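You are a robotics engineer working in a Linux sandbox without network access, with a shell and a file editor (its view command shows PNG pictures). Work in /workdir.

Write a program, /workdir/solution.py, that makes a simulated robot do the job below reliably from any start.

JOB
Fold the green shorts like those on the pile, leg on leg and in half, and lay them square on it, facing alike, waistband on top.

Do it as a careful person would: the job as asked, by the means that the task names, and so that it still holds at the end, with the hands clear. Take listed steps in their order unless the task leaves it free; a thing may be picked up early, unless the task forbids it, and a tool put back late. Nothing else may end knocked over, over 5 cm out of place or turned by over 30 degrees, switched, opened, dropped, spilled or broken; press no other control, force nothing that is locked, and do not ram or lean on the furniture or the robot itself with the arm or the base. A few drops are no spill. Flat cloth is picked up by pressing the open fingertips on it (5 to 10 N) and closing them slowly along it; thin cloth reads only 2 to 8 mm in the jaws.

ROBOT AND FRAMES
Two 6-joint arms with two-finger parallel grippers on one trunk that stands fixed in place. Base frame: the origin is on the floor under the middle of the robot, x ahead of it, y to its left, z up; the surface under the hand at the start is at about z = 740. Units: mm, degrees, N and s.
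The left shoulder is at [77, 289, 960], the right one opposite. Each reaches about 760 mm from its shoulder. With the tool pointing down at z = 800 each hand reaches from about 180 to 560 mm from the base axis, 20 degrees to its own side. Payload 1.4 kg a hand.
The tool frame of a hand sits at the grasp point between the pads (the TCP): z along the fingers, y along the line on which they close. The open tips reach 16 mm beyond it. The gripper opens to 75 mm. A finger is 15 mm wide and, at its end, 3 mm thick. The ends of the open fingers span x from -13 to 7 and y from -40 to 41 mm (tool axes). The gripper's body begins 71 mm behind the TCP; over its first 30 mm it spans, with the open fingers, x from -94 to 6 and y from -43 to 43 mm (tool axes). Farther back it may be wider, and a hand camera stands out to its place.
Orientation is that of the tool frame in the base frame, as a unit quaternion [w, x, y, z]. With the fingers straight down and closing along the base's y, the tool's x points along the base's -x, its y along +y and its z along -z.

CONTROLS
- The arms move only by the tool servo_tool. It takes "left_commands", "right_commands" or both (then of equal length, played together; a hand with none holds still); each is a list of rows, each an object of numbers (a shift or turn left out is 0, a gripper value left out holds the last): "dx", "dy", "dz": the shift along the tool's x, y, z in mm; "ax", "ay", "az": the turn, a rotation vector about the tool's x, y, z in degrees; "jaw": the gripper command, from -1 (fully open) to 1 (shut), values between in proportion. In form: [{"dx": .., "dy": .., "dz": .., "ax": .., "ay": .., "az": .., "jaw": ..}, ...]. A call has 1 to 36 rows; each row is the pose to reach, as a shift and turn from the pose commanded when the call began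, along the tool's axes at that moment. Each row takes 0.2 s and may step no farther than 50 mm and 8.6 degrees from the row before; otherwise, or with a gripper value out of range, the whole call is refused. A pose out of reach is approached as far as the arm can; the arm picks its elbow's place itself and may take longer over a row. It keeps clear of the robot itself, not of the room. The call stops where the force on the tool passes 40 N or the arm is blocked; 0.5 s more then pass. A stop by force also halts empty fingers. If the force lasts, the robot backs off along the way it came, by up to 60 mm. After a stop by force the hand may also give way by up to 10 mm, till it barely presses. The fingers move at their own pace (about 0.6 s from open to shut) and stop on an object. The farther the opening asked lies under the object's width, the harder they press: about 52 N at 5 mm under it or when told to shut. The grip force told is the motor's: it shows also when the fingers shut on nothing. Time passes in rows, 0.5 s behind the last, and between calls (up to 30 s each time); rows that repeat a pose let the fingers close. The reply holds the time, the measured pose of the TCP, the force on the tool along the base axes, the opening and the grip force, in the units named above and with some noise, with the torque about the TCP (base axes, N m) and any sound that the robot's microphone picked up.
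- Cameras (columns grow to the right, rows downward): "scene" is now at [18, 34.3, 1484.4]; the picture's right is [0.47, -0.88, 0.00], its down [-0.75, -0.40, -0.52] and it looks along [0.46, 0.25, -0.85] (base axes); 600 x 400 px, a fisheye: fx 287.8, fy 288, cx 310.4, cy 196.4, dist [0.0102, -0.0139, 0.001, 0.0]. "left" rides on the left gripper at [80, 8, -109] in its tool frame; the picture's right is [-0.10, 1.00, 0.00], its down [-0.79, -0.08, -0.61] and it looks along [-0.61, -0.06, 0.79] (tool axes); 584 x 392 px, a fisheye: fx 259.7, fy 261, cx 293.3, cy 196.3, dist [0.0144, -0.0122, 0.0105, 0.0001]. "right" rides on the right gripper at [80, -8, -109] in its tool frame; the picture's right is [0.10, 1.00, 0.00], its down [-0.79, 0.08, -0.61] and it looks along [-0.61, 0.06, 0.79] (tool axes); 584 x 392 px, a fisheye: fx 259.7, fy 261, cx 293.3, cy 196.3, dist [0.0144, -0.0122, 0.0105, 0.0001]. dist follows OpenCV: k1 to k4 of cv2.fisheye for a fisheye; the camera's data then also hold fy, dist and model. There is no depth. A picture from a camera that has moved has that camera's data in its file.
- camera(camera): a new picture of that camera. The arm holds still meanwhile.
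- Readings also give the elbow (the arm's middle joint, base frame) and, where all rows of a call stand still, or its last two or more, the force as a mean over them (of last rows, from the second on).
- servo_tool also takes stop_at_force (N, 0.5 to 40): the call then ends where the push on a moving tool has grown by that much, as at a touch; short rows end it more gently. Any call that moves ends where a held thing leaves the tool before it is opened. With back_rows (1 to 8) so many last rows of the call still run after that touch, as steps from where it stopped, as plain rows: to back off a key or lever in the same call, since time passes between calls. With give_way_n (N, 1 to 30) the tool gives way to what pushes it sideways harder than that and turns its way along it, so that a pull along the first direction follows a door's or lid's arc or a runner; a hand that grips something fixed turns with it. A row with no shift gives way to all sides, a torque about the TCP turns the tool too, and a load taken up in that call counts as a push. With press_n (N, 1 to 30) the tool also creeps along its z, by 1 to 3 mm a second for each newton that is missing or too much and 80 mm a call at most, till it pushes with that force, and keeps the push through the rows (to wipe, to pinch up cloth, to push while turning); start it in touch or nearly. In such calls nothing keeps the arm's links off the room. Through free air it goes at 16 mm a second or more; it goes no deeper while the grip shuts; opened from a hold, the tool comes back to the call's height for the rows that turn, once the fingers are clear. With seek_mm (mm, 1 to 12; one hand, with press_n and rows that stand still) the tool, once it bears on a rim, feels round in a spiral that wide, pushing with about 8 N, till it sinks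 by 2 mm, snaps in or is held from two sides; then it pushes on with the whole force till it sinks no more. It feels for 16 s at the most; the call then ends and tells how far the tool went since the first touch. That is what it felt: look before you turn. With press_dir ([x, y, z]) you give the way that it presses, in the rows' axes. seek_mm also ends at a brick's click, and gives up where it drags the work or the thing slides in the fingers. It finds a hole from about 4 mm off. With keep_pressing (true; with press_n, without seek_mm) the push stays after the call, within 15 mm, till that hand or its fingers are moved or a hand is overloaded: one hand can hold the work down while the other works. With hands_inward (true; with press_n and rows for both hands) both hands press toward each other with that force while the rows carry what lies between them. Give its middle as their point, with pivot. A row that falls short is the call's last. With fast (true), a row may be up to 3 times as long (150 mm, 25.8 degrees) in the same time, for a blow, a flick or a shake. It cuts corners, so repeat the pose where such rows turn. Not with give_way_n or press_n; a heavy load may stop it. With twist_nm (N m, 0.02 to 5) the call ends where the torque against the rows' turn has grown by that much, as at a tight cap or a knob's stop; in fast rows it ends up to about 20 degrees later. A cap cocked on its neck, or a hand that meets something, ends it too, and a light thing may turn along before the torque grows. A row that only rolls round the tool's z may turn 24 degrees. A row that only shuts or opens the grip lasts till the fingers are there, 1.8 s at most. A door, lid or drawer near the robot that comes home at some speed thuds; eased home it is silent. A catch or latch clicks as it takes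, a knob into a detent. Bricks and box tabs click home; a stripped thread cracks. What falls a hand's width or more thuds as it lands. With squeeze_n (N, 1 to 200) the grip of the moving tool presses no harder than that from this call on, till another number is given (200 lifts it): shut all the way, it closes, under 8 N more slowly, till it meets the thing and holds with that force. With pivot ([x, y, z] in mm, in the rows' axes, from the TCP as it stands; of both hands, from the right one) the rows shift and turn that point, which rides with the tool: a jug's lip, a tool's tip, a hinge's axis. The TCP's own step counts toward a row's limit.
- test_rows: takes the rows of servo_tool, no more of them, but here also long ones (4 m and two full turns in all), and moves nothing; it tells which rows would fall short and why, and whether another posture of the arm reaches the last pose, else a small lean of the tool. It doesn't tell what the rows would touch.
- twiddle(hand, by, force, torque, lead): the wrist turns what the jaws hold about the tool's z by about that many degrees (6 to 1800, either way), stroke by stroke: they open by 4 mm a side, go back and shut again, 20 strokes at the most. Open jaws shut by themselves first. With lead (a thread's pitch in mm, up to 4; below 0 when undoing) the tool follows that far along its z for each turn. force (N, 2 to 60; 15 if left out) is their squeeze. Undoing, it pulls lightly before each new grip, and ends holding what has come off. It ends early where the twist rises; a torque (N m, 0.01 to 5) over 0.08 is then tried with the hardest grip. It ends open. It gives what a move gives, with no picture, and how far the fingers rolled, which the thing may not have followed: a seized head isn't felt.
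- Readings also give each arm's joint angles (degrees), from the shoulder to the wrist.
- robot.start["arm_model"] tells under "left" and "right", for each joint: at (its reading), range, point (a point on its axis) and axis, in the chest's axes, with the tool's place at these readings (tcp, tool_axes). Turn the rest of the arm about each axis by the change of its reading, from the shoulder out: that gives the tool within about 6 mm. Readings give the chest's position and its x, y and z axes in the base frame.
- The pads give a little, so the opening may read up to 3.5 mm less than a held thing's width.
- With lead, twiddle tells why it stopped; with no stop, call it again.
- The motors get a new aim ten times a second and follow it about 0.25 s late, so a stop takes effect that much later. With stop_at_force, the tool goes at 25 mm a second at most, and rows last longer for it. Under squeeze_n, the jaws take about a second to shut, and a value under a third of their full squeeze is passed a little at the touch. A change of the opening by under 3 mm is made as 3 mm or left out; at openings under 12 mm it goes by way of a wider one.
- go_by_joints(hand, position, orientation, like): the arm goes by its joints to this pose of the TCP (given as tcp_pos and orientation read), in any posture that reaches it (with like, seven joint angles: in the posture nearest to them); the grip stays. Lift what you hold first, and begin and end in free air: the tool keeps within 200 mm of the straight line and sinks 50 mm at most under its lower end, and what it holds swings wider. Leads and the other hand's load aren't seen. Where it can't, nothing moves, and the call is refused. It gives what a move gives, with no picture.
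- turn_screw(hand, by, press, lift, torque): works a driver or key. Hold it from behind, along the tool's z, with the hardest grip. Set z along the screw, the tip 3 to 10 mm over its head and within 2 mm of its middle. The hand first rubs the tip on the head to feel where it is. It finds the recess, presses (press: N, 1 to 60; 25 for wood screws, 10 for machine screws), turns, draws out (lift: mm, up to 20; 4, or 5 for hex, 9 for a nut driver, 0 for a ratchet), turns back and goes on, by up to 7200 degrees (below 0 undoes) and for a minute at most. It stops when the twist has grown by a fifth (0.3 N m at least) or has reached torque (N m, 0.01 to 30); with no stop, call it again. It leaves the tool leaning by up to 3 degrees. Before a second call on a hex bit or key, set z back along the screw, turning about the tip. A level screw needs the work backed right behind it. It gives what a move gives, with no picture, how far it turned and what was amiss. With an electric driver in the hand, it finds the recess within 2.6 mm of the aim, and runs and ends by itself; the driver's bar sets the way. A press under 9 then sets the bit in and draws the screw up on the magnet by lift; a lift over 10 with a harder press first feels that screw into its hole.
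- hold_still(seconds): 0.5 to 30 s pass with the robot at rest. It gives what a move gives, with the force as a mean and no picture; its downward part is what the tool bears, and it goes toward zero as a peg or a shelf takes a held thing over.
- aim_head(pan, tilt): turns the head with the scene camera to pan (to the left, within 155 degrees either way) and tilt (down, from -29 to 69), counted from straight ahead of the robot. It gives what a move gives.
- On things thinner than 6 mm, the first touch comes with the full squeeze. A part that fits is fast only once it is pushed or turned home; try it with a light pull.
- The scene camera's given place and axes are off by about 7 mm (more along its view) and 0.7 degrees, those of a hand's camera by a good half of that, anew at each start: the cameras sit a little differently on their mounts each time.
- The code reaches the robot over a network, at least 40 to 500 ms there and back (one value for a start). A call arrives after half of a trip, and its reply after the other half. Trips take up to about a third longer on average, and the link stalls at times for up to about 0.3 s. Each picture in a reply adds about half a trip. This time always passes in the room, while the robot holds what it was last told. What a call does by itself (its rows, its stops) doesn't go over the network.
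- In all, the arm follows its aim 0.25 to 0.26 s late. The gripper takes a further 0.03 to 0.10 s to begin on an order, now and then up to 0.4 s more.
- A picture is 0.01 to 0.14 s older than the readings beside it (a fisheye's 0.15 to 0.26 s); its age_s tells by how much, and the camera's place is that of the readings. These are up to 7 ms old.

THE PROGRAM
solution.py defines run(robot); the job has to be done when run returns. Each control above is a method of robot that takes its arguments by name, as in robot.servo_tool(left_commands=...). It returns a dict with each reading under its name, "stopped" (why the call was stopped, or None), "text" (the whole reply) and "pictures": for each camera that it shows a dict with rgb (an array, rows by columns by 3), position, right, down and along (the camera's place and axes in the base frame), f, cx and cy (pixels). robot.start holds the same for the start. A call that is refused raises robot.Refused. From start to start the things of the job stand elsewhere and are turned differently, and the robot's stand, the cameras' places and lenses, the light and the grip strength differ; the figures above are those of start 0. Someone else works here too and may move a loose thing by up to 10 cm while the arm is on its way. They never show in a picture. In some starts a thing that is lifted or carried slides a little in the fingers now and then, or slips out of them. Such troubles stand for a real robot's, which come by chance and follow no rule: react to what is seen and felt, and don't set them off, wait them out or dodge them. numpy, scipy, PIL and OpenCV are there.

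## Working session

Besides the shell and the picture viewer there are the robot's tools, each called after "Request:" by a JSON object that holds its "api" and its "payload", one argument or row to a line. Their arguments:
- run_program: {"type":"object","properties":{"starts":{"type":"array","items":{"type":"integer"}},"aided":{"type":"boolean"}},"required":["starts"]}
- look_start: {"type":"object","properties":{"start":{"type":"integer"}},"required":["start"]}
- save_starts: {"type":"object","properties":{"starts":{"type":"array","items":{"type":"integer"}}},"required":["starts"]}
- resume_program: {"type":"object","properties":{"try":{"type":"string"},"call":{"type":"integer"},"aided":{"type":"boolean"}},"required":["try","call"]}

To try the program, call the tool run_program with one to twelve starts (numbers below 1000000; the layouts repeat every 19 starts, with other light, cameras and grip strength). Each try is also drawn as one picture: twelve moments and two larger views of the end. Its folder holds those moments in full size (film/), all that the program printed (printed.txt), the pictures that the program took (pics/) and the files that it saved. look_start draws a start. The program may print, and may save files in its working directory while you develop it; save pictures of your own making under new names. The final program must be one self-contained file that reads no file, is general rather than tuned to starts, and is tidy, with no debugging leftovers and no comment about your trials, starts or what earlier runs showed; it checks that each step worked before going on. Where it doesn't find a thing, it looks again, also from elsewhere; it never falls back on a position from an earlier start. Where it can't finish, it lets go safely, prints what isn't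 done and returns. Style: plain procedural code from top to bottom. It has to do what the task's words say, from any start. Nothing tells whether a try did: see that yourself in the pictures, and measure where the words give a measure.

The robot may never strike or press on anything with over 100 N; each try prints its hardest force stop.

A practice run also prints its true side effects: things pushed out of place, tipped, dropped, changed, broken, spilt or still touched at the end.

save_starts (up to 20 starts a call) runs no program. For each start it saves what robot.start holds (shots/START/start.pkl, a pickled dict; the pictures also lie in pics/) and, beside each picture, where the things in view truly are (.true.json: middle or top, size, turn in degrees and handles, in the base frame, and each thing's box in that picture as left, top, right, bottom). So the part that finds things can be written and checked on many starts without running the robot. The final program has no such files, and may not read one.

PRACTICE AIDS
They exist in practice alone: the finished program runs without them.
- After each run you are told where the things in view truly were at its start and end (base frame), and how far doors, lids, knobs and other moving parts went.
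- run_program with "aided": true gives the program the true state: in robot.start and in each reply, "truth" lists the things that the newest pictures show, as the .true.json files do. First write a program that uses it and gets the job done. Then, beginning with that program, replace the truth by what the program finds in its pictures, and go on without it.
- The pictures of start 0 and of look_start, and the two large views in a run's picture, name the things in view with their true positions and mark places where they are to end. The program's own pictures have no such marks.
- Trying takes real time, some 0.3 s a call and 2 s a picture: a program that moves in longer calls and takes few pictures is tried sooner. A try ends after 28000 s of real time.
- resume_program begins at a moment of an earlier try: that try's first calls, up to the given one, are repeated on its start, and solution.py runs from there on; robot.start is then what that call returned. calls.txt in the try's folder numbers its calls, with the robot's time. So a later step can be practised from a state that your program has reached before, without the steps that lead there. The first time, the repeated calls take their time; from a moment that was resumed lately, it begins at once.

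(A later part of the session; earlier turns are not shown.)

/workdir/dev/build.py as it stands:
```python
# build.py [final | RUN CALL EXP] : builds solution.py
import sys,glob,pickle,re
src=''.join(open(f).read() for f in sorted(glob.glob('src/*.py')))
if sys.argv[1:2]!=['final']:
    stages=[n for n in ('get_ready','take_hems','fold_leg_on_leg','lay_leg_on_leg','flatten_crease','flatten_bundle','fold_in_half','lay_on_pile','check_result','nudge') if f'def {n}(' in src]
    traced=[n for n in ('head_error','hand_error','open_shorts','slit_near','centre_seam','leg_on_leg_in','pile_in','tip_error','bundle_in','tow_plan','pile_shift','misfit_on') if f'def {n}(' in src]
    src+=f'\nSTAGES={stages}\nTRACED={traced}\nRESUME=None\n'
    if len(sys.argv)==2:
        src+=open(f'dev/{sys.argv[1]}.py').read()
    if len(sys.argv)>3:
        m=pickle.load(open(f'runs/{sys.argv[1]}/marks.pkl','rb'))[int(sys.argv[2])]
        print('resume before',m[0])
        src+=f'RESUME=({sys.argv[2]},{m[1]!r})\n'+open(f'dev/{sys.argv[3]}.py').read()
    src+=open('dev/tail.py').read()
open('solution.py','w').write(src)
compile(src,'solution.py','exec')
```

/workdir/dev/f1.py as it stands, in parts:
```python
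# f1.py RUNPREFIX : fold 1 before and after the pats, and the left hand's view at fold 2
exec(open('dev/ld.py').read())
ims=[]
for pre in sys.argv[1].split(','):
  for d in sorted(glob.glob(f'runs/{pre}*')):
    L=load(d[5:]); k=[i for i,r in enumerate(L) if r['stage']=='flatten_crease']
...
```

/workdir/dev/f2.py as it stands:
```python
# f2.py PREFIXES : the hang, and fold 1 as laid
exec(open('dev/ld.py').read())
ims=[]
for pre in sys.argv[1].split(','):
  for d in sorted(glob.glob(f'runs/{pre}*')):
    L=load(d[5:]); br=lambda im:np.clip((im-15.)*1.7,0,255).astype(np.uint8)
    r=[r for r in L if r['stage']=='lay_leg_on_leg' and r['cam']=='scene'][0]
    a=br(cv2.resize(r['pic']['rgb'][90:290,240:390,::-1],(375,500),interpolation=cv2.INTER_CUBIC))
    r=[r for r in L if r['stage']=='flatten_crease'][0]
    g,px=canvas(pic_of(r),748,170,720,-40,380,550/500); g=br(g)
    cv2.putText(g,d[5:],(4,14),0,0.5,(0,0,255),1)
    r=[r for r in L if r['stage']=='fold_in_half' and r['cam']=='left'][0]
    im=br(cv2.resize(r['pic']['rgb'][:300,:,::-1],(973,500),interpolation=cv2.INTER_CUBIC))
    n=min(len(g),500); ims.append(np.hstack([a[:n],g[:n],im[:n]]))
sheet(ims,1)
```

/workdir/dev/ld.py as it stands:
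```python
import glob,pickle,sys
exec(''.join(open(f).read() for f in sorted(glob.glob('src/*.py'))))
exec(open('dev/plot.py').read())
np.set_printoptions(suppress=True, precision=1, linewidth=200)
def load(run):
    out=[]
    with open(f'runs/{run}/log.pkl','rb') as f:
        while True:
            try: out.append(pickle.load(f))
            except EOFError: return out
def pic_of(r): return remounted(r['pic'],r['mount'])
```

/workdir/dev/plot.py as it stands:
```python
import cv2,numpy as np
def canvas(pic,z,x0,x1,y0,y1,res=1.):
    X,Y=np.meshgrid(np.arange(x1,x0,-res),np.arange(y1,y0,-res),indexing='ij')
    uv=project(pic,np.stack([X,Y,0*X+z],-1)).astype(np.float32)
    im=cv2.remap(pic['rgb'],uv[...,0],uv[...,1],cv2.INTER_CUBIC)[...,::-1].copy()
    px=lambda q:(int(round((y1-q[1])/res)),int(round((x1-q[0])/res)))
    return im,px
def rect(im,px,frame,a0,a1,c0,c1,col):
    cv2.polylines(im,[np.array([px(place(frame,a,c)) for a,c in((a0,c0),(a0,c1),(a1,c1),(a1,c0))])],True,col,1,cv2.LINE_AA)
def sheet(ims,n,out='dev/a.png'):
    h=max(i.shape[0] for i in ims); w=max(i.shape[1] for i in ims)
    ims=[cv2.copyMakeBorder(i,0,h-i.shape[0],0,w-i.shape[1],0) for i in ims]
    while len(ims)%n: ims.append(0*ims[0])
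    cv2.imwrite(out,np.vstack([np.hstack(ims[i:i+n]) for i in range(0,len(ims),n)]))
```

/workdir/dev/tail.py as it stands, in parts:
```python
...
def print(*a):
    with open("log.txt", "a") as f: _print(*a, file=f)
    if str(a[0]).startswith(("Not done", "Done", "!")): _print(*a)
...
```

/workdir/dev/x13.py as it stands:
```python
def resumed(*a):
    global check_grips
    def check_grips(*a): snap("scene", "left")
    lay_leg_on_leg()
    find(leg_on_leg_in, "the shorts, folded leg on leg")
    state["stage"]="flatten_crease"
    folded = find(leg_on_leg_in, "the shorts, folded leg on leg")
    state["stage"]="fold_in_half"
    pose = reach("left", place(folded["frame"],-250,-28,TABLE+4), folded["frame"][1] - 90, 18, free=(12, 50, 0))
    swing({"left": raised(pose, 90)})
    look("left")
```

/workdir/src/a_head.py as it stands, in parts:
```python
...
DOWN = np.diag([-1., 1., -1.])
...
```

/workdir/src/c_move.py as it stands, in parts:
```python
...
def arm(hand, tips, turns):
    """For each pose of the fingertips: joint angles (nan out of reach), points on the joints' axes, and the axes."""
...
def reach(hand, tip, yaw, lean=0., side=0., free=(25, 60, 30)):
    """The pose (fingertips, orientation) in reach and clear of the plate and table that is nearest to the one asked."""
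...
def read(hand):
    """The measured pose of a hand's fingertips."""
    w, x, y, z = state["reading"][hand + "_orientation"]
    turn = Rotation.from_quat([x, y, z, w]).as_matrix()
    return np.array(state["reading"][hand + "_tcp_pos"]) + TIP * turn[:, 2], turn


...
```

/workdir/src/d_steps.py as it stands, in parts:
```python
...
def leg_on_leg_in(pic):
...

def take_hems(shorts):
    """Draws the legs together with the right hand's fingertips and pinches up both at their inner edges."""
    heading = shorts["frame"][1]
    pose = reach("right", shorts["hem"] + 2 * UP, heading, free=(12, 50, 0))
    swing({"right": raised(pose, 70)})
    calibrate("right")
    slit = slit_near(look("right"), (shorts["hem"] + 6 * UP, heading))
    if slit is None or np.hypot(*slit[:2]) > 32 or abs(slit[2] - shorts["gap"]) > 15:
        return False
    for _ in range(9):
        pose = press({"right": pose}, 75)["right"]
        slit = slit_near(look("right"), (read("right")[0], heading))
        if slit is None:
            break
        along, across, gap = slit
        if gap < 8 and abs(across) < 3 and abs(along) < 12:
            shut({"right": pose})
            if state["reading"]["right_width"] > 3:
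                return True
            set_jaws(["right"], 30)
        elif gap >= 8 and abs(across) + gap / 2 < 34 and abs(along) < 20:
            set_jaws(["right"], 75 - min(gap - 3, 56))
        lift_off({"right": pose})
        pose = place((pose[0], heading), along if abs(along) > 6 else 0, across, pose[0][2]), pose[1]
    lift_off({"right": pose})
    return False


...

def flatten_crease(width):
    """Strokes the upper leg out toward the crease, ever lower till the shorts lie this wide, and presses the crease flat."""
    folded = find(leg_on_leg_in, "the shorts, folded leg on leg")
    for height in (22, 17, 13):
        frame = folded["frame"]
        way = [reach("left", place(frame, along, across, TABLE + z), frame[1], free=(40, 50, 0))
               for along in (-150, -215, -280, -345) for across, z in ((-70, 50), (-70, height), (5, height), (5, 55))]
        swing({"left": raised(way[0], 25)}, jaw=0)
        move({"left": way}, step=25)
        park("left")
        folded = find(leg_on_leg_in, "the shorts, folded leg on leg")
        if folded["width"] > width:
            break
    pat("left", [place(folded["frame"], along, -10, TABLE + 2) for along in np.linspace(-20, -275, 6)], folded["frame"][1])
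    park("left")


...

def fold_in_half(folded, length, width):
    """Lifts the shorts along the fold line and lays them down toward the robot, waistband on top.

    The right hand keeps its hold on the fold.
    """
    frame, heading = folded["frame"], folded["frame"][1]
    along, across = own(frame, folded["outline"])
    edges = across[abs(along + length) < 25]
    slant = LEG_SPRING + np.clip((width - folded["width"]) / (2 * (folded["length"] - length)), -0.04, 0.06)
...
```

Request:
{"api": "run_program", "payload": {
  "starts": [13,8,3,4,6,7],
  "aided": true
}}

```text
start 13: the program ran to its end; ended at 152 s after 62 calls; force stops 0; side effects: none; picture: runs/069_start13/film.png
truly, at the start (base frame, mm): green shorts middle [456.0, 137.0, 743.0], its own corners (two of the hem, then the upper outer ends) [[204.0, 443.0, 746.0], [233.0, -190.0, 746.0], [706.0, -50.0, 747.0], [688.0, 342.0, 751.0]], the middle of its top edge [698.0, 148.0, 742.0], 100% lying open
truly, at the end (base frame, mm): green shorts middle [453.0, 196.0, 747.0], its own corners (two of the hem, then the upper outer ends) [[238.0, 57.0, 741.0], [227.0, 47.0, 775.0], [673.0, 178.0, 793.0], [688.0, 167.0, 745.0]], the middle of its top edge [671.0, 334.0, 752.0], 48% lying open; folded beige shorts middle [364.0, -491.0, 764.0], turned -112.0 degrees; folded blue shorts middle [370.0, -477.0, 748.0], turned -115.0 degrees
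Not done: end of experiment

start 8: the program ran to its end; ended at 139 s after 64 calls; force stops 0; side effects: none; picture: runs/069_start8/film.png
truly, at the start (base frame, mm): green shorts middle [532.0, 133.0, 743.0], its own corners (two of the hem, then the upper outer ends) [[308.0, 460.0, 746.0], [281.0, -173.0, 746.0], [765.0, -75.0, 747.0], [781.0, 317.0, 751.0]], the middle of its top edge [774.0, 123.0, 742.0], 100% lying open
truly, at the end (base frame, mm): green shorts middle [447.0, 178.0, 745.0], its own corners (two of the hem, then the upper outer ends) [[209.0, -1.0, 742.0], [231.0, -15.0, 745.0], [695.0, 149.0, 760.0], [680.0, 134.0, 747.0]], the middle of its top edge [669.0, 320.0, 742.0], 51% lying open; folded beige shorts middle [448.0, -529.0, 764.0], turned -81.0 degrees; folded blue shorts middle [442.0, -526.0, 748.0], turned -83.0 degrees
Not done: end of experiment

start 3: the program ran to its end; ended at 139 s after 73 calls; force stops 0; side effects: none; picture: runs/069_start3/film.png
truly, at the start (base frame, mm): green shorts middle [488.0, 39.0, 743.0], its own corners (two of the hem, then the upper outer ends) [[299.0, 387.0, 747.0], [207.0, -240.0, 747.0], [698.0, -192.0, 747.0], [755.0, 197.0, 751.0]], the middle of its top edge [727.0, 4.0, 742.0], 100% lying open
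truly, at the end (base frame, mm): green shorts middle [445.0, 180.0, 745.0], its own corners (two of the hem, then the upper outer ends) [[215.0, 3.0, 742.0], [226.0, -18.0, 742.0], [690.0, 141.0, 766.0], [683.0, 156.0, 748.0]], the middle of its top edge [667.0, 335.0, 753.0], 52% lying open; folded beige shorts middle [420.0, -612.0, 764.0], turned -77.0 degrees; folded blue shorts middle [414.0, -606.0, 748.0], turned -79.0 degrees
Not done: end of experiment

start 4: the program ran to its end; ended at 143 s after 67 calls; force stops 0; side effects: none; picture: runs/069_start4/film.png
truly, at the start (base frame, mm): green shorts middle [506.0, 32.0, 743.0], its own corners (two of the hem, then the upper outer ends) [[250.0, 335.0, 746.0], [287.0, -298.0, 746.0], [759.0, -152.0, 747.0], [735.0, 240.0, 751.0]], the middle of its top edge [748.0, 46.0, 742.0], 100% lying open; folded beige shorts middle [368.0, -527.0, 764.0], turned -85.0 degrees; folded blue shorts middle [361.0, -526.0, 748.0], turned -87.0 degrees
truly, at the end (base frame, mm): green shorts middle [451.0, 164.0, 746.0], its own corners (two of the hem, then the upper outer ends) [[223.0, -14.0, 742.0], [240.0, -32.0, 741.0], [695.0, 134.0, 766.0], [688.0, 136.0, 745.0]], the middle of its top edge [668.0, 321.0, 743.0], 50% lying open; folded beige shorts middle [368.0, -527.0, 764.0], turned -85.0 degrees; folded blue shorts middle [361.0, -526.0, 748.0], turned -87.0 degrees
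Not done: end of experiment

start 6: the program ran to its end; ended at 145 s after 62 calls; force stops 0; side effects: none; picture: runs/069_start6/film.png
truly, at the start (base frame, mm): green shorts middle [460.0, 23.0, 743.0], its own corners (two of the hem, then the upper outer ends) [[205.0, 326.0, 746.0], [240.0, -307.0, 746.0], [712.0, -162.0, 747.0], [690.0, 230.0, 751.0]], the middle of its top edge [702.0, 36.0, 742.0], 100% lying open; folded beige shorts middle [395.0, -586.0, 764.0], turned -104.0 degrees; folded blue shorts middle [394.0, -575.0, 748.0], turned -107.0 degrees
truly, at the end (base frame, mm): green shorts middle [451.0, 173.0, 746.0], its own corners (two of the hem, then the upper outer ends) [[215.0, 32.0, 741.0], [289.0, 28.0, 741.0], [696.0, 138.0, 766.0], [687.0, 145.0, 747.0]], the middle of its top edge [674.0, 330.0, 747.0], 51% lying open; folded beige shorts middle [395.0, -586.0, 764.0], turned -104.0 degrees; folded blue shorts middle [394.0, -575.0, 748.0], turned -107.0 degrees
Not done: end of experiment

start 7: the program ran to its end; ended at 138 s after 53 calls; force stops 0; side effects: none; picture: runs/069_start7/film.png
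truly, at the start (base frame, mm): green shorts middle [546.0, 83.0, 743.0], its own corners (two of the hem, then the upper outer ends) [[278.0, 375.0, 746.0], [340.0, -256.0, 746.0], [806.0, -91.0, 747.0], [767.0, 300.0, 751.0]], the middle of its top edge [787.0, 107.0, 742.0], 100% lying open
truly, at the end (base frame, mm): green shorts middle [447.0, 184.0, 746.0], its own corners (two of the hem, then the upper outer ends) [[203.0, 28.0, 742.0], [223.0, 5.0, 742.0], [690.0, 135.0, 766.0], [682.0, 139.0, 746.0]], the middle of its top edge [681.0, 324.0, 745.0], 51% lying open; folded beige shorts middle [420.0, -514.0, 764.0], turned -77.0 degrees; folded blue shorts middle [414.0, -509.0, 748.0], turned -80.0 degrees
Not done: end of experiment
```

```bash
cd /workdir && cat > dev/f3.py <<'EOF'
# f3.py PREFIXES : hem pinch, hem after the drag, fold 1 before and after flattening, left hand's view
exec(open('dev/ld.py').read())
ims=[]; H=300
for pre in sys.argv[1].split(','):
  for d in sorted(glob.glob(f'runs/{pre}*')):
    L=load(d[5:]); br=lambda im:np.clip((im-15.)*1.7,0,255).astype(np.uint8); row=[]
    for r in [r for r in L if r['cam']=='right' and r['stage']=='take_hems'][-2:]:
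        a=br(cv2.resize(r['pic']['rgb'][20:220,170:410,::-1],(360,H),interpolation=cv2.INTER_CUBIC)); cv2.putText(a,f"{d[5:]} w={r['reading']['right_width']}",(4,14),0,0.5,(0,0,255),1); row.append(a)
    F=[r for r in L if r['stage']=='flatten_crease' and r['cam']=='scene']
    for r in (F[0],F[-1]) if F else ():
        g,px=canvas(pic_of(r),748,170,720,-60,380,550/H); g=br(g)[:H]; f=leg_on_leg_in(pic_of(r)); cv2.putText(g,f"{f['width']:.0f} n{len(F)}",(4,14),0,0.5,(0,0,255),1); row.append(g)
    for r in [r for r in L if r['stage']=='fold_in_half' and r['cam']=='left'][:1]:
        row.append(br(cv2.resize(r['pic']['rgb'][:300,:,::-1],(584,H),interpolation=cv2.INTER_CUBIC)))
    im=np.hstack(row); ims.append(np.pad(im,((0,0),(0,1800-im.shape[1]),(0,0))))
sheet(ims,1)
EOF
python3 dev/f3.py 069; for d in runs/069*; do echo $d; grep -h "leg_on_leg_in\|TEXT\|stopped" $d/log.txt | cut -c1-200; done
```

```text
runs/069_start13
      leg_on_leg_in {'frame': [[668.5, 331.7, 0.0], 8.0], 'length': 472.9, 'width': 277.7}
      leg_on_leg_in {'frame': [[667.0, 337.0, 0.0], 8.5], 'length': 473.6, 'width': 278.0}
      leg_on_leg_in {'frame': [[665.6, 341.7, 0.0], 8.5], 'length': 472.1, 'width': 272.1}
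      leg_on_leg_in {'frame': [[659.0, 355.2, 0.0], 10.5], 'length': 475.3, 'width': 259.3}
      leg_on_leg_in {'frame': [[656.3, 358.4, 0.0], 11.5], 'length': 476.9, 'width': 256.1}
runs/069_start3
      leg_on_leg_in {'frame': [[666.4, 334.3, 0.0], 7.0], 'length': 485.4, 'width': 296.1}
      leg_on_leg_in {'frame': [[666.9, 334.6, 0.0], 6.5], 'length': 484.4, 'width': 300.0}
      leg_on_leg_in {'frame': [[664.0, 336.7, 0.0], 7.0], 'length': 483.1, 'width': 298.2}
runs/069_start4
      leg_on_leg_in {'frame': [[671.6, 311.3, 0.0], 5.5], 'length': 476.5, 'width': 299.2}
      leg_on_leg_in {'frame': [[672.0, 313.0, 0.0], 5.0], 'length': 475.0, 'width': 304.6}
      leg_on_leg_in {'frame': [[666.0, 321.9, 0.0], 6.5], 'length': 476.0, 'width': 302.3}
runs/069_start6
      leg_on_leg_in {'frame': [[668.1, 328.1, 0.0], 7.5], 'length': 482.6, 'width': 297.8}
      leg_on_leg_in {'frame': [[668.9, 329.4, 0.0], 7.0], 'length': 481.8, 'width': 302.4}
      leg_on_leg_in {'frame': [[668.1, 331.2, 0.0], 7.0], 'length': 481.2, 'width': 304.1}
runs/069_start7
      leg_on_leg_in {'frame': [[673.2, 317.0, 0.0], 2.0], 'length': 479.5, 'width': 293.8}
      leg_on_leg_in {'frame': [[673.1, 318.8, 0.0], 2.0], 'length': 479.5, 'width': 295.7}
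      leg_on_leg_in {'frame': [[672.5, 324.6, 0.0], 2.5], 'length': 481.2, 'width': 297.5}
runs/069_start8
      leg_on_leg_in {'frame': [[670.5, 324.4, 0.0], 6.0], 'length': 491.7, 'width': 292.0}
      leg_on_leg_in {'frame': [[671.6, 325.4, 0.0], 5.0], 'length': 488.7, 'width': 300.9}
      leg_on_leg_in {'frame': [[668.1, 331.8, 0.0], 6.5], 'length': 489.8, 'width': 294.1}
```

View /workdir/dev/a.png

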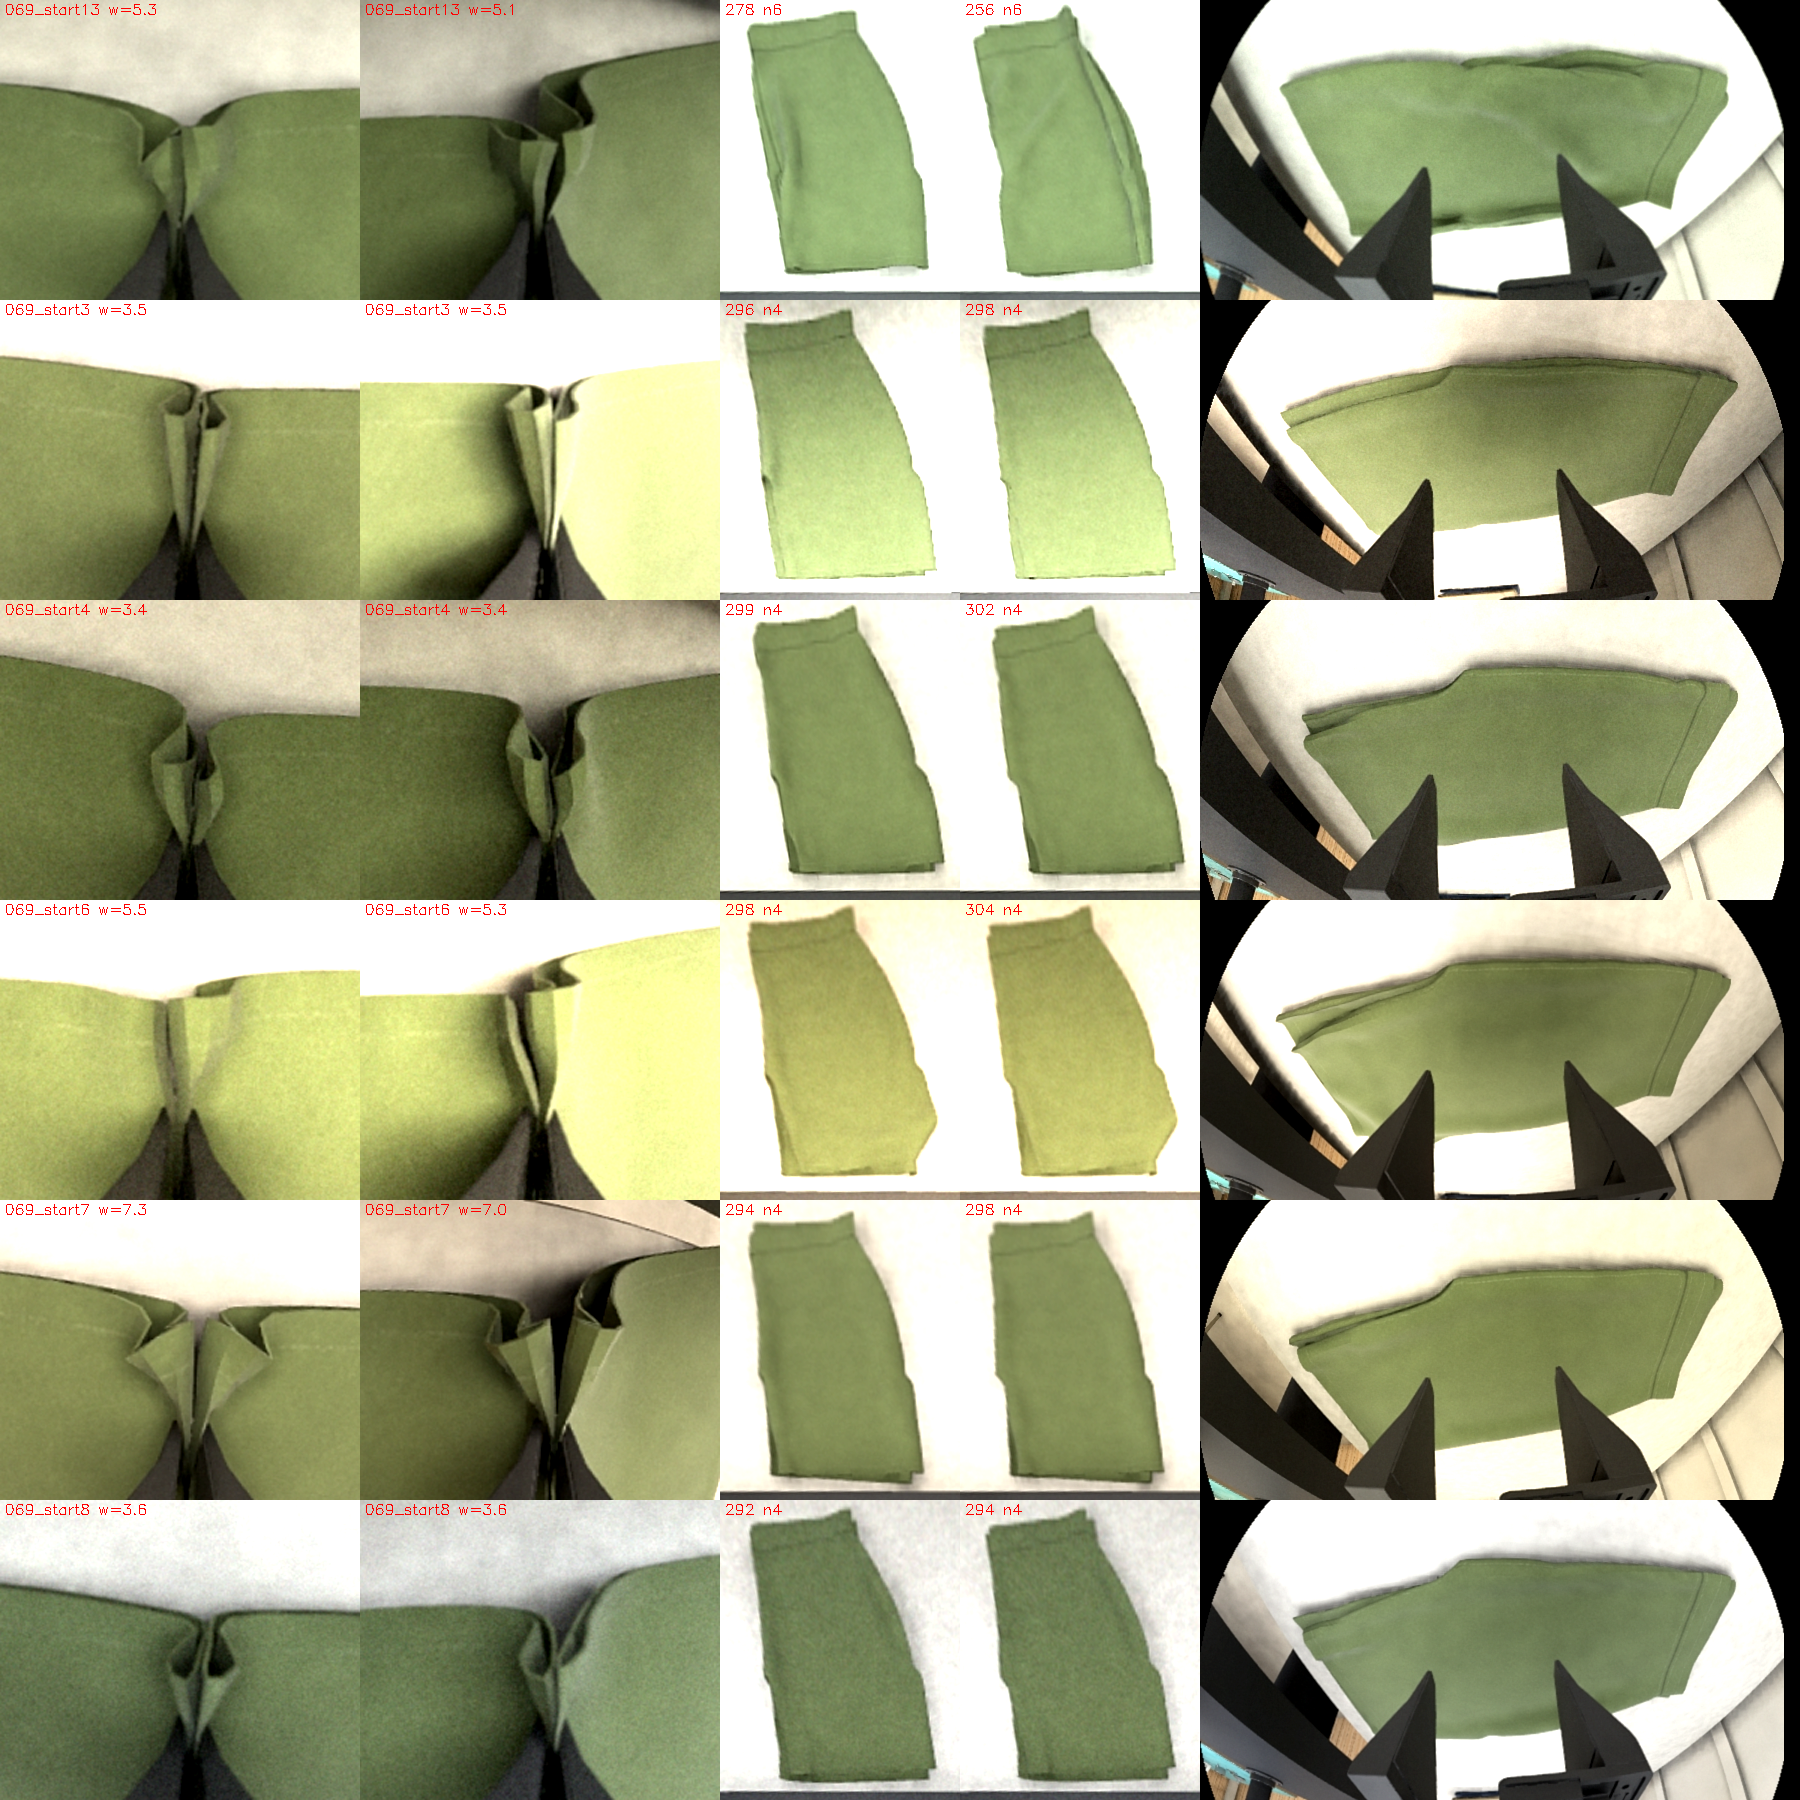

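```bash
cd /workdir && for d in runs/069*; do echo $d; grep -B1 -A0 -m1 "=====\slay_leg" $d/log.txt | head -1 | cut -c1-120;  awk '/===== take_hems/{f=1} f' $d/log.txt | grep -E "R \[.*w=[0-9]\.[0-9] g=[1-9]" | head -5 | cut -c1-220; done; cat > dev/t3.py <<'EOF'
exec(open('dev/ld.py').read())
for hem in ([257,125,830],[270,73,930],[288,-55,1035],[288,-55,1025],[288,-28,1005],[283,58,975],[269,150,865],[263,241,765]):
  for lean in (-8,-15,-22):
    p2,R2=reach("right",hem,12,lean,15,free=(12,5,45)); e2=Rotation.from_matrix(R2@DOWN).as_euler("ZYX",degrees=True)*[1,-1,1]
    print(hem,e2,arm("right",p2,R2[None])[0][0].round())
EOF
python3 dev/t3.py
```

```text
runs/069_start13
  33 servo t=49.0 [11s] L [625 141 747] [ 1 26  1] F=[-3  1  6] M=-0.00 w=4.0 g=60  
  21 servo t=31.5 [15s] R [269 133 745] [ 2 -7  0] F=[-2 -2  9] M=0.06 w=5.5 g=45  
  22 servo t=32.5 [9s] R [267 135 747] [ 2 -7  0] F=[2 0 2] M=0.02 w=5.3 g=45  
  24 servo t=34.7 [24s] R [257 134 774] [  1 -12  36] F=[ 3  2 -2] M=0.16 w=5.1 g=44  
  34 servo t=52.2 [27s] L [615  24 975] [ 11  33 -34] F=[-4  0 -2] M=-0.04 w=4.0 g=60 | R [ 275  -57 1026] [11 -4 24] F=[-1  1 -2] M=-0.00 w=5.1 g=42  
  35 servo t=57.3 [42s] L [620 301 767] [ 10  29 -30] F=[-1  0  1] M=-0.06 w=4.0 g=60 | R [266 237 771] [ 7 -5 24] F=[-3 -5  0] M=0.04 w=5.1 g=43  
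runs/069_start3
  54 servo t=74.6 [42s] L [627  59 749] [-10  32   1] F=[-1  0  4] M=0.03 w=4.5 g=45  
  39 servo t=55.3 [14s] R [312 129 744] [-10  -1   0] F=[ 0  1 10] M=0.07 w=3.5 g=51  
  40 servo t=56.4 [9s] R [312 130 746] [-10  -1   1] F=[-2 -4  1] M=-0.01 w=3.5 g=52  
  42 servo t=58.5 [16s] R [260 136 773] [ -9 -17  36] F=[ 2  2 -2] M=0.14 w=3.5 g=51  
  55 servo t=77.7 [122s] L [614  23 965] [ 10  32 -34] F=[-1  0 -1] M=-0.01 w=4.2 g=44 | R [ 268  -56 1026] [11 -4 24] F=[-1 -1 -3] M=-0.08 w=3.5 g=51  
  56 servo t=82.8 [190s] L [617 301 765] [ 10  29 -30] F=[-4 -2  0] M=-0.03 w=4.2 g=44 | R [257 239 772] [  5 -10  25] F=[2 3 0] M=0.07 w=3.5 g=51  
runs/069_start4
  48 servo t=74.3 [52s] L [632  47 750] [ 2 35 -2] F=[ 0 -1  4] M=-0.05 w=6.7 g=45  
  35 servo t=54.5 [14s] R [315  62 744] [ 2 -1  3] F=[-1 -2  9] M=-0.01 w=3.6 g=60  
  36 servo t=55.7 [11s] R [316  62 746] [ 2 -1  3] F=[0 0 3] M=-0.04 w=3.4 g=60  
  38 servo t=58.1 [19s] R [260  60 777] [  1 -11  37] F=[ 2  2 -2] M=0.09 w=3.4 g=60  
  49 servo t=77.3 [127s] L [614  23 964] [ 10  32 -34] F=[ 5 -2  0] M=0.01 w=6.5 g=44 | R [ 272  -58 1026] [11 -4 24] F=[ 1  0 -3] M=-0.04 w=3.4 g=60  
  50 servo t=82.5 [157s] L [616 298 766] [ 10  29 -31] F=[-2 -2  1] M=0.01 w=6.5 g=44 | R [261 240 773] [10 -7 28] F=[-3 -4  1] M=0.09 w=3.4 g=60  
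runs/069_start6
  43 servo t=74.5 [51s] L [627  59 743] [ 0 31  1] F=[-4  2  4] M=-0.06 w=4.2 g=56  
  28 servo t=49.4 [19s] R [272  52 744] [ 1 -5  1] F=[ 0  0 10] M=-0.01 w=5.7 g=52  
  29 servo t=50.4 [12s] R [272  51 745] [ 1 -5  1] F=[2 2 2] M=0.02 w=5.5 g=51  
  31 servo t=53.1 [25s] R [258  51 777] [  1 -12  34] F=[2 2 0] M=0.11 w=5.3 g=50  
  44 servo t=77.7 [129s] L [615  27 958] [ 10  32 -33] F=[-4  1 -2] M=-0.06 w=4.0 g=56 | R [ 274  -56 1026] [11 -4 24] F=[ 1  0 -2] M=-0.07 w=5.3 g=50  
  45 servo t=83.1 [181s] L [618 300 765] [ 10  29 -30] F=[-1 -1  0] M=-0.01 w=4.0 g=56 | R [265 237 770] [ 7 -5 25] F=[0 1 0] M=0.06 w=5.3 g=49  
runs/069_start7
  34 servo t=64.6 [66s] L [617  86 743] [ 4 28 -2] F=[-1  0  2] M=-0.05 w=4.5 g=44  
  17 servo t=34.1 [17s] R [363  67 743] [6 0 0] F=[ 1  0 10] M=0.00 w=7.3 g=41  
  18 servo t=35.5 [16s] R [363  67 746] [5 0 0] F=[ 0 -1  2] M=-0.01 w=7.3 g=41  
  20 servo t=38.6 [38s] R [258  53 776] [ 5 -9 36] F=[ 3  1 -2] M=0.11 w=7.0 g=40  
  35 servo t=67.9 [127s] L [615  24 964] [ 10  33 -33] F=[-3  2 -3] M=-0.02 w=4.2 g=43 | R [ 281  -57 1023] [11 -4 26] F=[ 0  0 -3] M=0.02 w=7.0 g=39  
  36 servo t=73.4 [174s] L [618 301 767] [ 10  29 -30] F=[-1  0  0] M=-0.03 w=4.2 g=43 | R [271 239 771] [10 -1 25] F=[-3 -5  0] M=0.05 w=7.0 g=39  
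runs/069_start8
  45 servo t=68.6 [69s] L [637 113 752] [-3 29 -2] F=[-2  0  5] M=-0.03 w=4.0 g=53  
  30 servo t=45.3 [15s] R [341 159 748] [-3  9  5] F=[ 0  1 12] M=0.08 w=3.6 g=49  
  31 servo t=46.5 [13s] R [342 159 750] [-3  9  5] F=[-3 -3  2] M=0.02 w=3.6 g=49  
  33 servo t=49.1 [21s] R [261 161 774] [ -4 -14  34] F=[ 2  0 -1] M=0.15 w=3.6 g=49  
  46 servo t=72.1 [144s] L [613  21 962] [ 10  32 -33] F=[-3  1 -2] M=0.04 w=4.0 g=53 | R [ 267  -59 1024] [11 -3 24] F=[ 0  0 -3] M=-0.02 w=3.6 g=49  
  47 servo t=77.6 [167s] L [617 299 765] [ 10  28 -30] F=[-6 -2  1] M=0.03 w=4.0 g=53 | R [256 242 775] [10 -9 28] F=[-1 -1  0] M=0.05 w=3.6 g=49  
[257, 125, 830] [12. -8. 15.] [ 55.  51.  65.  59. 106. -45.]
[257, 125, 830] [ 12. -15.  15.] [ 54.  58.  53.  69. 111. -43.]
[257, 125, 830] [ 12. -22.  15.] [ 52.  68.  38.  81. 116. -42.]
[270, 73, 930] [12. -8. 15.] [ 50.  40.  62.  75. 107. -39.]
[270, 73, 930] [ 12.  -15.   17.5] [ 48.  45.  56.  81. 113. -38.]
[270, 73, 930] [ 12. -22.  25.] [ 44.  46.  59.  80. 123. -36.]
[288, -55, 1035] [ 9.  -8.  32.5] [ 27.  16.  79.  82. 123. -22.]
[288, -55, 1035] [  9.  -15.   42.5] [ 23.  18.  82.  82. 135. -19.]
[288, -55, 1035] [  9.  -22.   52.5] [ 19.  20.  87.  82. 145. -17.]
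[288, -55, 1025] [12.  -8.  32.5] [ 28.  17.  79.  82. 123. -19.]
[288, -55, 1025] [  9. -15.  40.] [ 24.  19.  82.  81. 132. -19.]
[288, -55, 1025] [  9. -22.  50.] [ 20.  21.  87.  81. 143. -17.]
[288, -28, 1005] [12. -8. 25.] [ 34.  22.  74.  81. 116. -25.]
[288, -28, 1005] [ 12. -15.  35.] [ 30.  24.  77.  81. 128. -22.]
[288, -28, 1005] [  9. -22.  40.] [ 27.  26.  79.  81. 134. -23.]
[283, 58, 975] [12. -8. 20.] [ 46.  37.  58.  81. 111. -36.]
[283, 58, 975] [ 12.  -15.   27.5] [ 42.  38.  60.  80. 121. -35.]
[283, 58, 975] [ 12.  -22.   32.5] [ 40.  41.  59.  82. 129. -34.]
[269, 150, 865] [12. -8. 15.] [ 56.  60.  41.  75. 106. -45.]
[269, 150, 865] [ 12. -15.  20.] [ 53.  63.  38.  76. 115. -44.]
[269, 150, 865] [ 12. -22.  25.] [ 51.  66.  36.  78. 123. -43.]
[263, 241, 765] [12. -8. 30.] [ 58.  75.  39.  48. 116. -53.]
[263, 241, 765] [ 12. -15.  35.] [ 56.  78.  37.  48. 124. -54.]
[263, 241, 765] [ 12. -22.  40.] [ 54.  80.  37.  46. 132. -57.]
```

```bash
cd /workdir && cat > dev/x14.py <<'EOF'
_reach = reach
def reach(hand, tip, yaw, lean=0., side=0., free=(25, 60, 30)):
    if hand == "right" and lean == -8 and tip[2] > 820 and tip[1] < 200:
        return _reach(hand, tip, yaw, -22, 15, (12, 5, 45))
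    return _reach(hand, tip, yaw, lean, side, free)
EOF
cat dev/x13.py >> dev/x14.py; python3 dev/build.py 052_start2 31 x14
```

```text
resume before take_hems
```

Request:
{"api": "resume_program", "payload": {
  "try": "052_start2",
  "call": 31,
  "aided": true
}}

```text
start 2: the program ran to its end; ended at 84 s after 11 calls; force stops 0; side effects: none; picture: runs/070_start2/film.png
truly, at the start (base frame, mm): green shorts middle [458.0, 16.0, 743.0], its own corners (two of the hem, then the upper outer ends) [[170.0, 288.0, 746.0], [277.0, -337.0, 746.0], [729.0, -139.0, 747.0], [663.0, 248.0, 751.0]], the middle of its top edge [697.0, 56.0, 742.0], 100% lying open
truly, at the end (base frame, mm): green shorts middle [444.0, 178.0, 747.0], its own corners (two of the hem, then the upper outer ends) [[217.0, 14.0, 741.0], [211.0, 4.0, 760.0], [685.0, 127.0, 756.0], [674.0, 149.0, 741.0]], the middle of its top edge [670.0, 322.0, 752.0], 50% lying open; folded beige shorts middle [407.0, -653.0, 764.0], turned -92.0 degrees; folded blue shorts middle [399.0, -652.0, 748.0], turned -95.0 degrees
```

```bash
cd /workdir && python3 dev/build.py 052_start13 29 x14
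```

```text
resume before take_hems
```

Request:
{"api": "resume_program", "payload": {
  "try": "052_start13",
  "call": 29,
  "aided": true
}}

```text
start 13: the program ran to its end; ended at 71 s after 11 calls; force stops 0; side effects: none; picture: runs/071_start13/film.png
truly, at the start (base frame, mm): green shorts middle [456.0, 137.0, 743.0], its own corners (two of the hem, then the upper outer ends) [[204.0, 443.0, 746.0], [233.0, -190.0, 746.0], [706.0, -50.0, 747.0], [688.0, 342.0, 751.0]], the middle of its top edge [698.0, 148.0, 742.0], 100% lying open
truly, at the end (base frame, mm): green shorts middle [446.0, 179.0, 747.0], its own corners (two of the hem, then the upper outer ends) [[214.0, 42.0, 741.0], [216.0, -1.0, 742.0], [688.0, 132.0, 760.0], [678.0, 150.0, 741.0]], the middle of its top edge [670.0, 326.0, 749.0], 50% lying open; folded beige shorts middle [364.0, -491.0, 764.0], turned -112.0 degrees; folded blue shorts middle [370.0, -477.0, 748.0], turned -115.0 degrees
```

```bash
cd /workdir && python3 dev/f2.py 070,071; grep -h "TRUTH green\|leg_on_leg_in\|R \[" runs/07[01]*/log.txt | cut -c1-200
```

```text
  32 servo t=55.7 [59s] L [616  25 957] [ 11  33 -32] F=[-1  0 -2] M=-0.04 w=4.3 g=42 | R [ 282  -59 1025] [  9 -21  48] F=[ 2  1 -1] M=0.13 w=3.3 g=56  
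        TRUTH green shorts {'centre': [428, -21, 885], 'top_z': 1048, 'own_corners': [[163, -60, 800], [165, -98, 810], [643, 5, 780], [632, 67, 780]], 'neck': [667, 47, 964]}
        TRUTH green shorts {'centre': [428, -22, 885], 'top_z': 1048, 'own_corners': [[163, -65, 800], [167, -108, 810], [643, 5, 780], [632, 66, 780]], 'neck': [667, 47, 964]}
  35 servo t=61.6 [75s] L [617 298 767] [ 10  29 -30] F=[-4 -2  0] M=-0.06 w=4.3 g=41 | R [262 240 773] [10 -4 26] F=[-1 -1  1] M=-0.07 w=3.3 g=55  
  36 servo t=67.4 [66s] L [620 302 768] [ 10  29 -30] F=[-1  0  0] M=-0.02 w=36.3 g=0 | R [262 242 773] [10 -4 26] F=[-1 -3  1] M=-0.02 w=36.3 g=0  
  37 servo t=69.8 [27s] L [615 338 841] [  9  29 -10] F=[-3  0 -1] M=0.02 w=36.3 g=0 | R [261 262 836] [ 9  8 24] F=[ 1  1 -1] M=-0.02 w=36.3 g=0  
  38 servo t=76.9 [13s] L [ 92 595 997] [75  0  0] F=[1 1 0] M=0.00 w=75.0 g=0 | R [  92 -593  997] [-75   1   0] F=[0 1 0] M=-0.03 w=75.0 g=0  
        TRUTH green shorts {'centre': [444, 178, 747], 'top_z': 783, 'own_corners': [[217, 14, 741], [211, 4, 760], [685, 127, 756], [674, 149, 741]], 'neck': [670, 322, 752]}
      leg_on_leg_in {'frame': [[662.0, 326.6, 0.0], 6.0], 'length': 478.7, 'width': 279.7}
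      leg_on_leg_in {'frame': [[662.0, 326.6, 0.0], 6.0], 'length': 478.7, 'width': 279.7}
  30 servo t=48.5 [81s] L [615  23 985] [ 11  34 -34] F=[ 3 -2  1] M=-0.11 w=4.6 g=37 | R [ 281  -59 1023] [  5 -21  43] F=[2 0 0] M=0.13 w=5.1 g=50  
        TRUTH green shorts {'centre': [431, -19, 900], 'top_z': 1047, 'own_corners': [[167, -45, 795], [171, -83, 800], [652, 16, 812], [643, 72, 814]], 'neck': [664, 41, 1000]}
        TRUTH green shorts {'centre': [432, -22, 900], 'top_z': 1047, 'own_corners': [[168, -47, 795], [172, -84, 800], [653, 6, 813], [644, 67, 813]], 'neck': [664, 41, 1000]}
  33 servo t=53.9 [60s] L [618 299 766] [ 10  29 -30] F=[-5 -1  0] M=0.02 w=4.6 g=38 | R [266 239 770] [10 -4 25] F=[-3 -4  1] M=-0.06 w=5.1 g=49  
  34 servo t=55.4 [18s] L [618 299 767] [ 10  29 -30] F=[1 0 0] M=-0.01 w=36.5 g=0 | R [267 242 771] [10 -3 26] F=[-1 -3  0] M=-0.03 w=36.3 g=0  
  35 servo t=57.5 [14s] L [615 336 835] [  9  29 -11] F=[ 2  1 -1] M=0.05 w=36.5 g=0 | R [261 262 836] [ 9  8 24] F=[ 0 -1 -2] M=-0.07 w=36.3 g=0  
  36 servo t=64.5 [11s] L [ 96 595 995] [75  0 -1] F=[1 1 0] M=0.04 w=75.0 g=0 | R [  92 -594  996] [-75   0   0] F=[-1 -2 -1] M=-0.03 w=75.0 g=0  
        TRUTH green shorts {'centre': [446, 179, 747], 'top_z': 774, 'own_corners': [[214, 42, 741], [216, -1, 742], [688, 132, 760], [678, 150, 741]], 'neck': [670, 326, 749]}
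      leg_on_leg_in {'frame': [[657.8, 330.1, 0.0], 7.5], 'length': 478.8, 'width': 274.8}
      leg_on_leg_in {'frame': [[658.0, 330.4, 0.0], 7.5], 'length': 479.0, 'width': 275.2}
```

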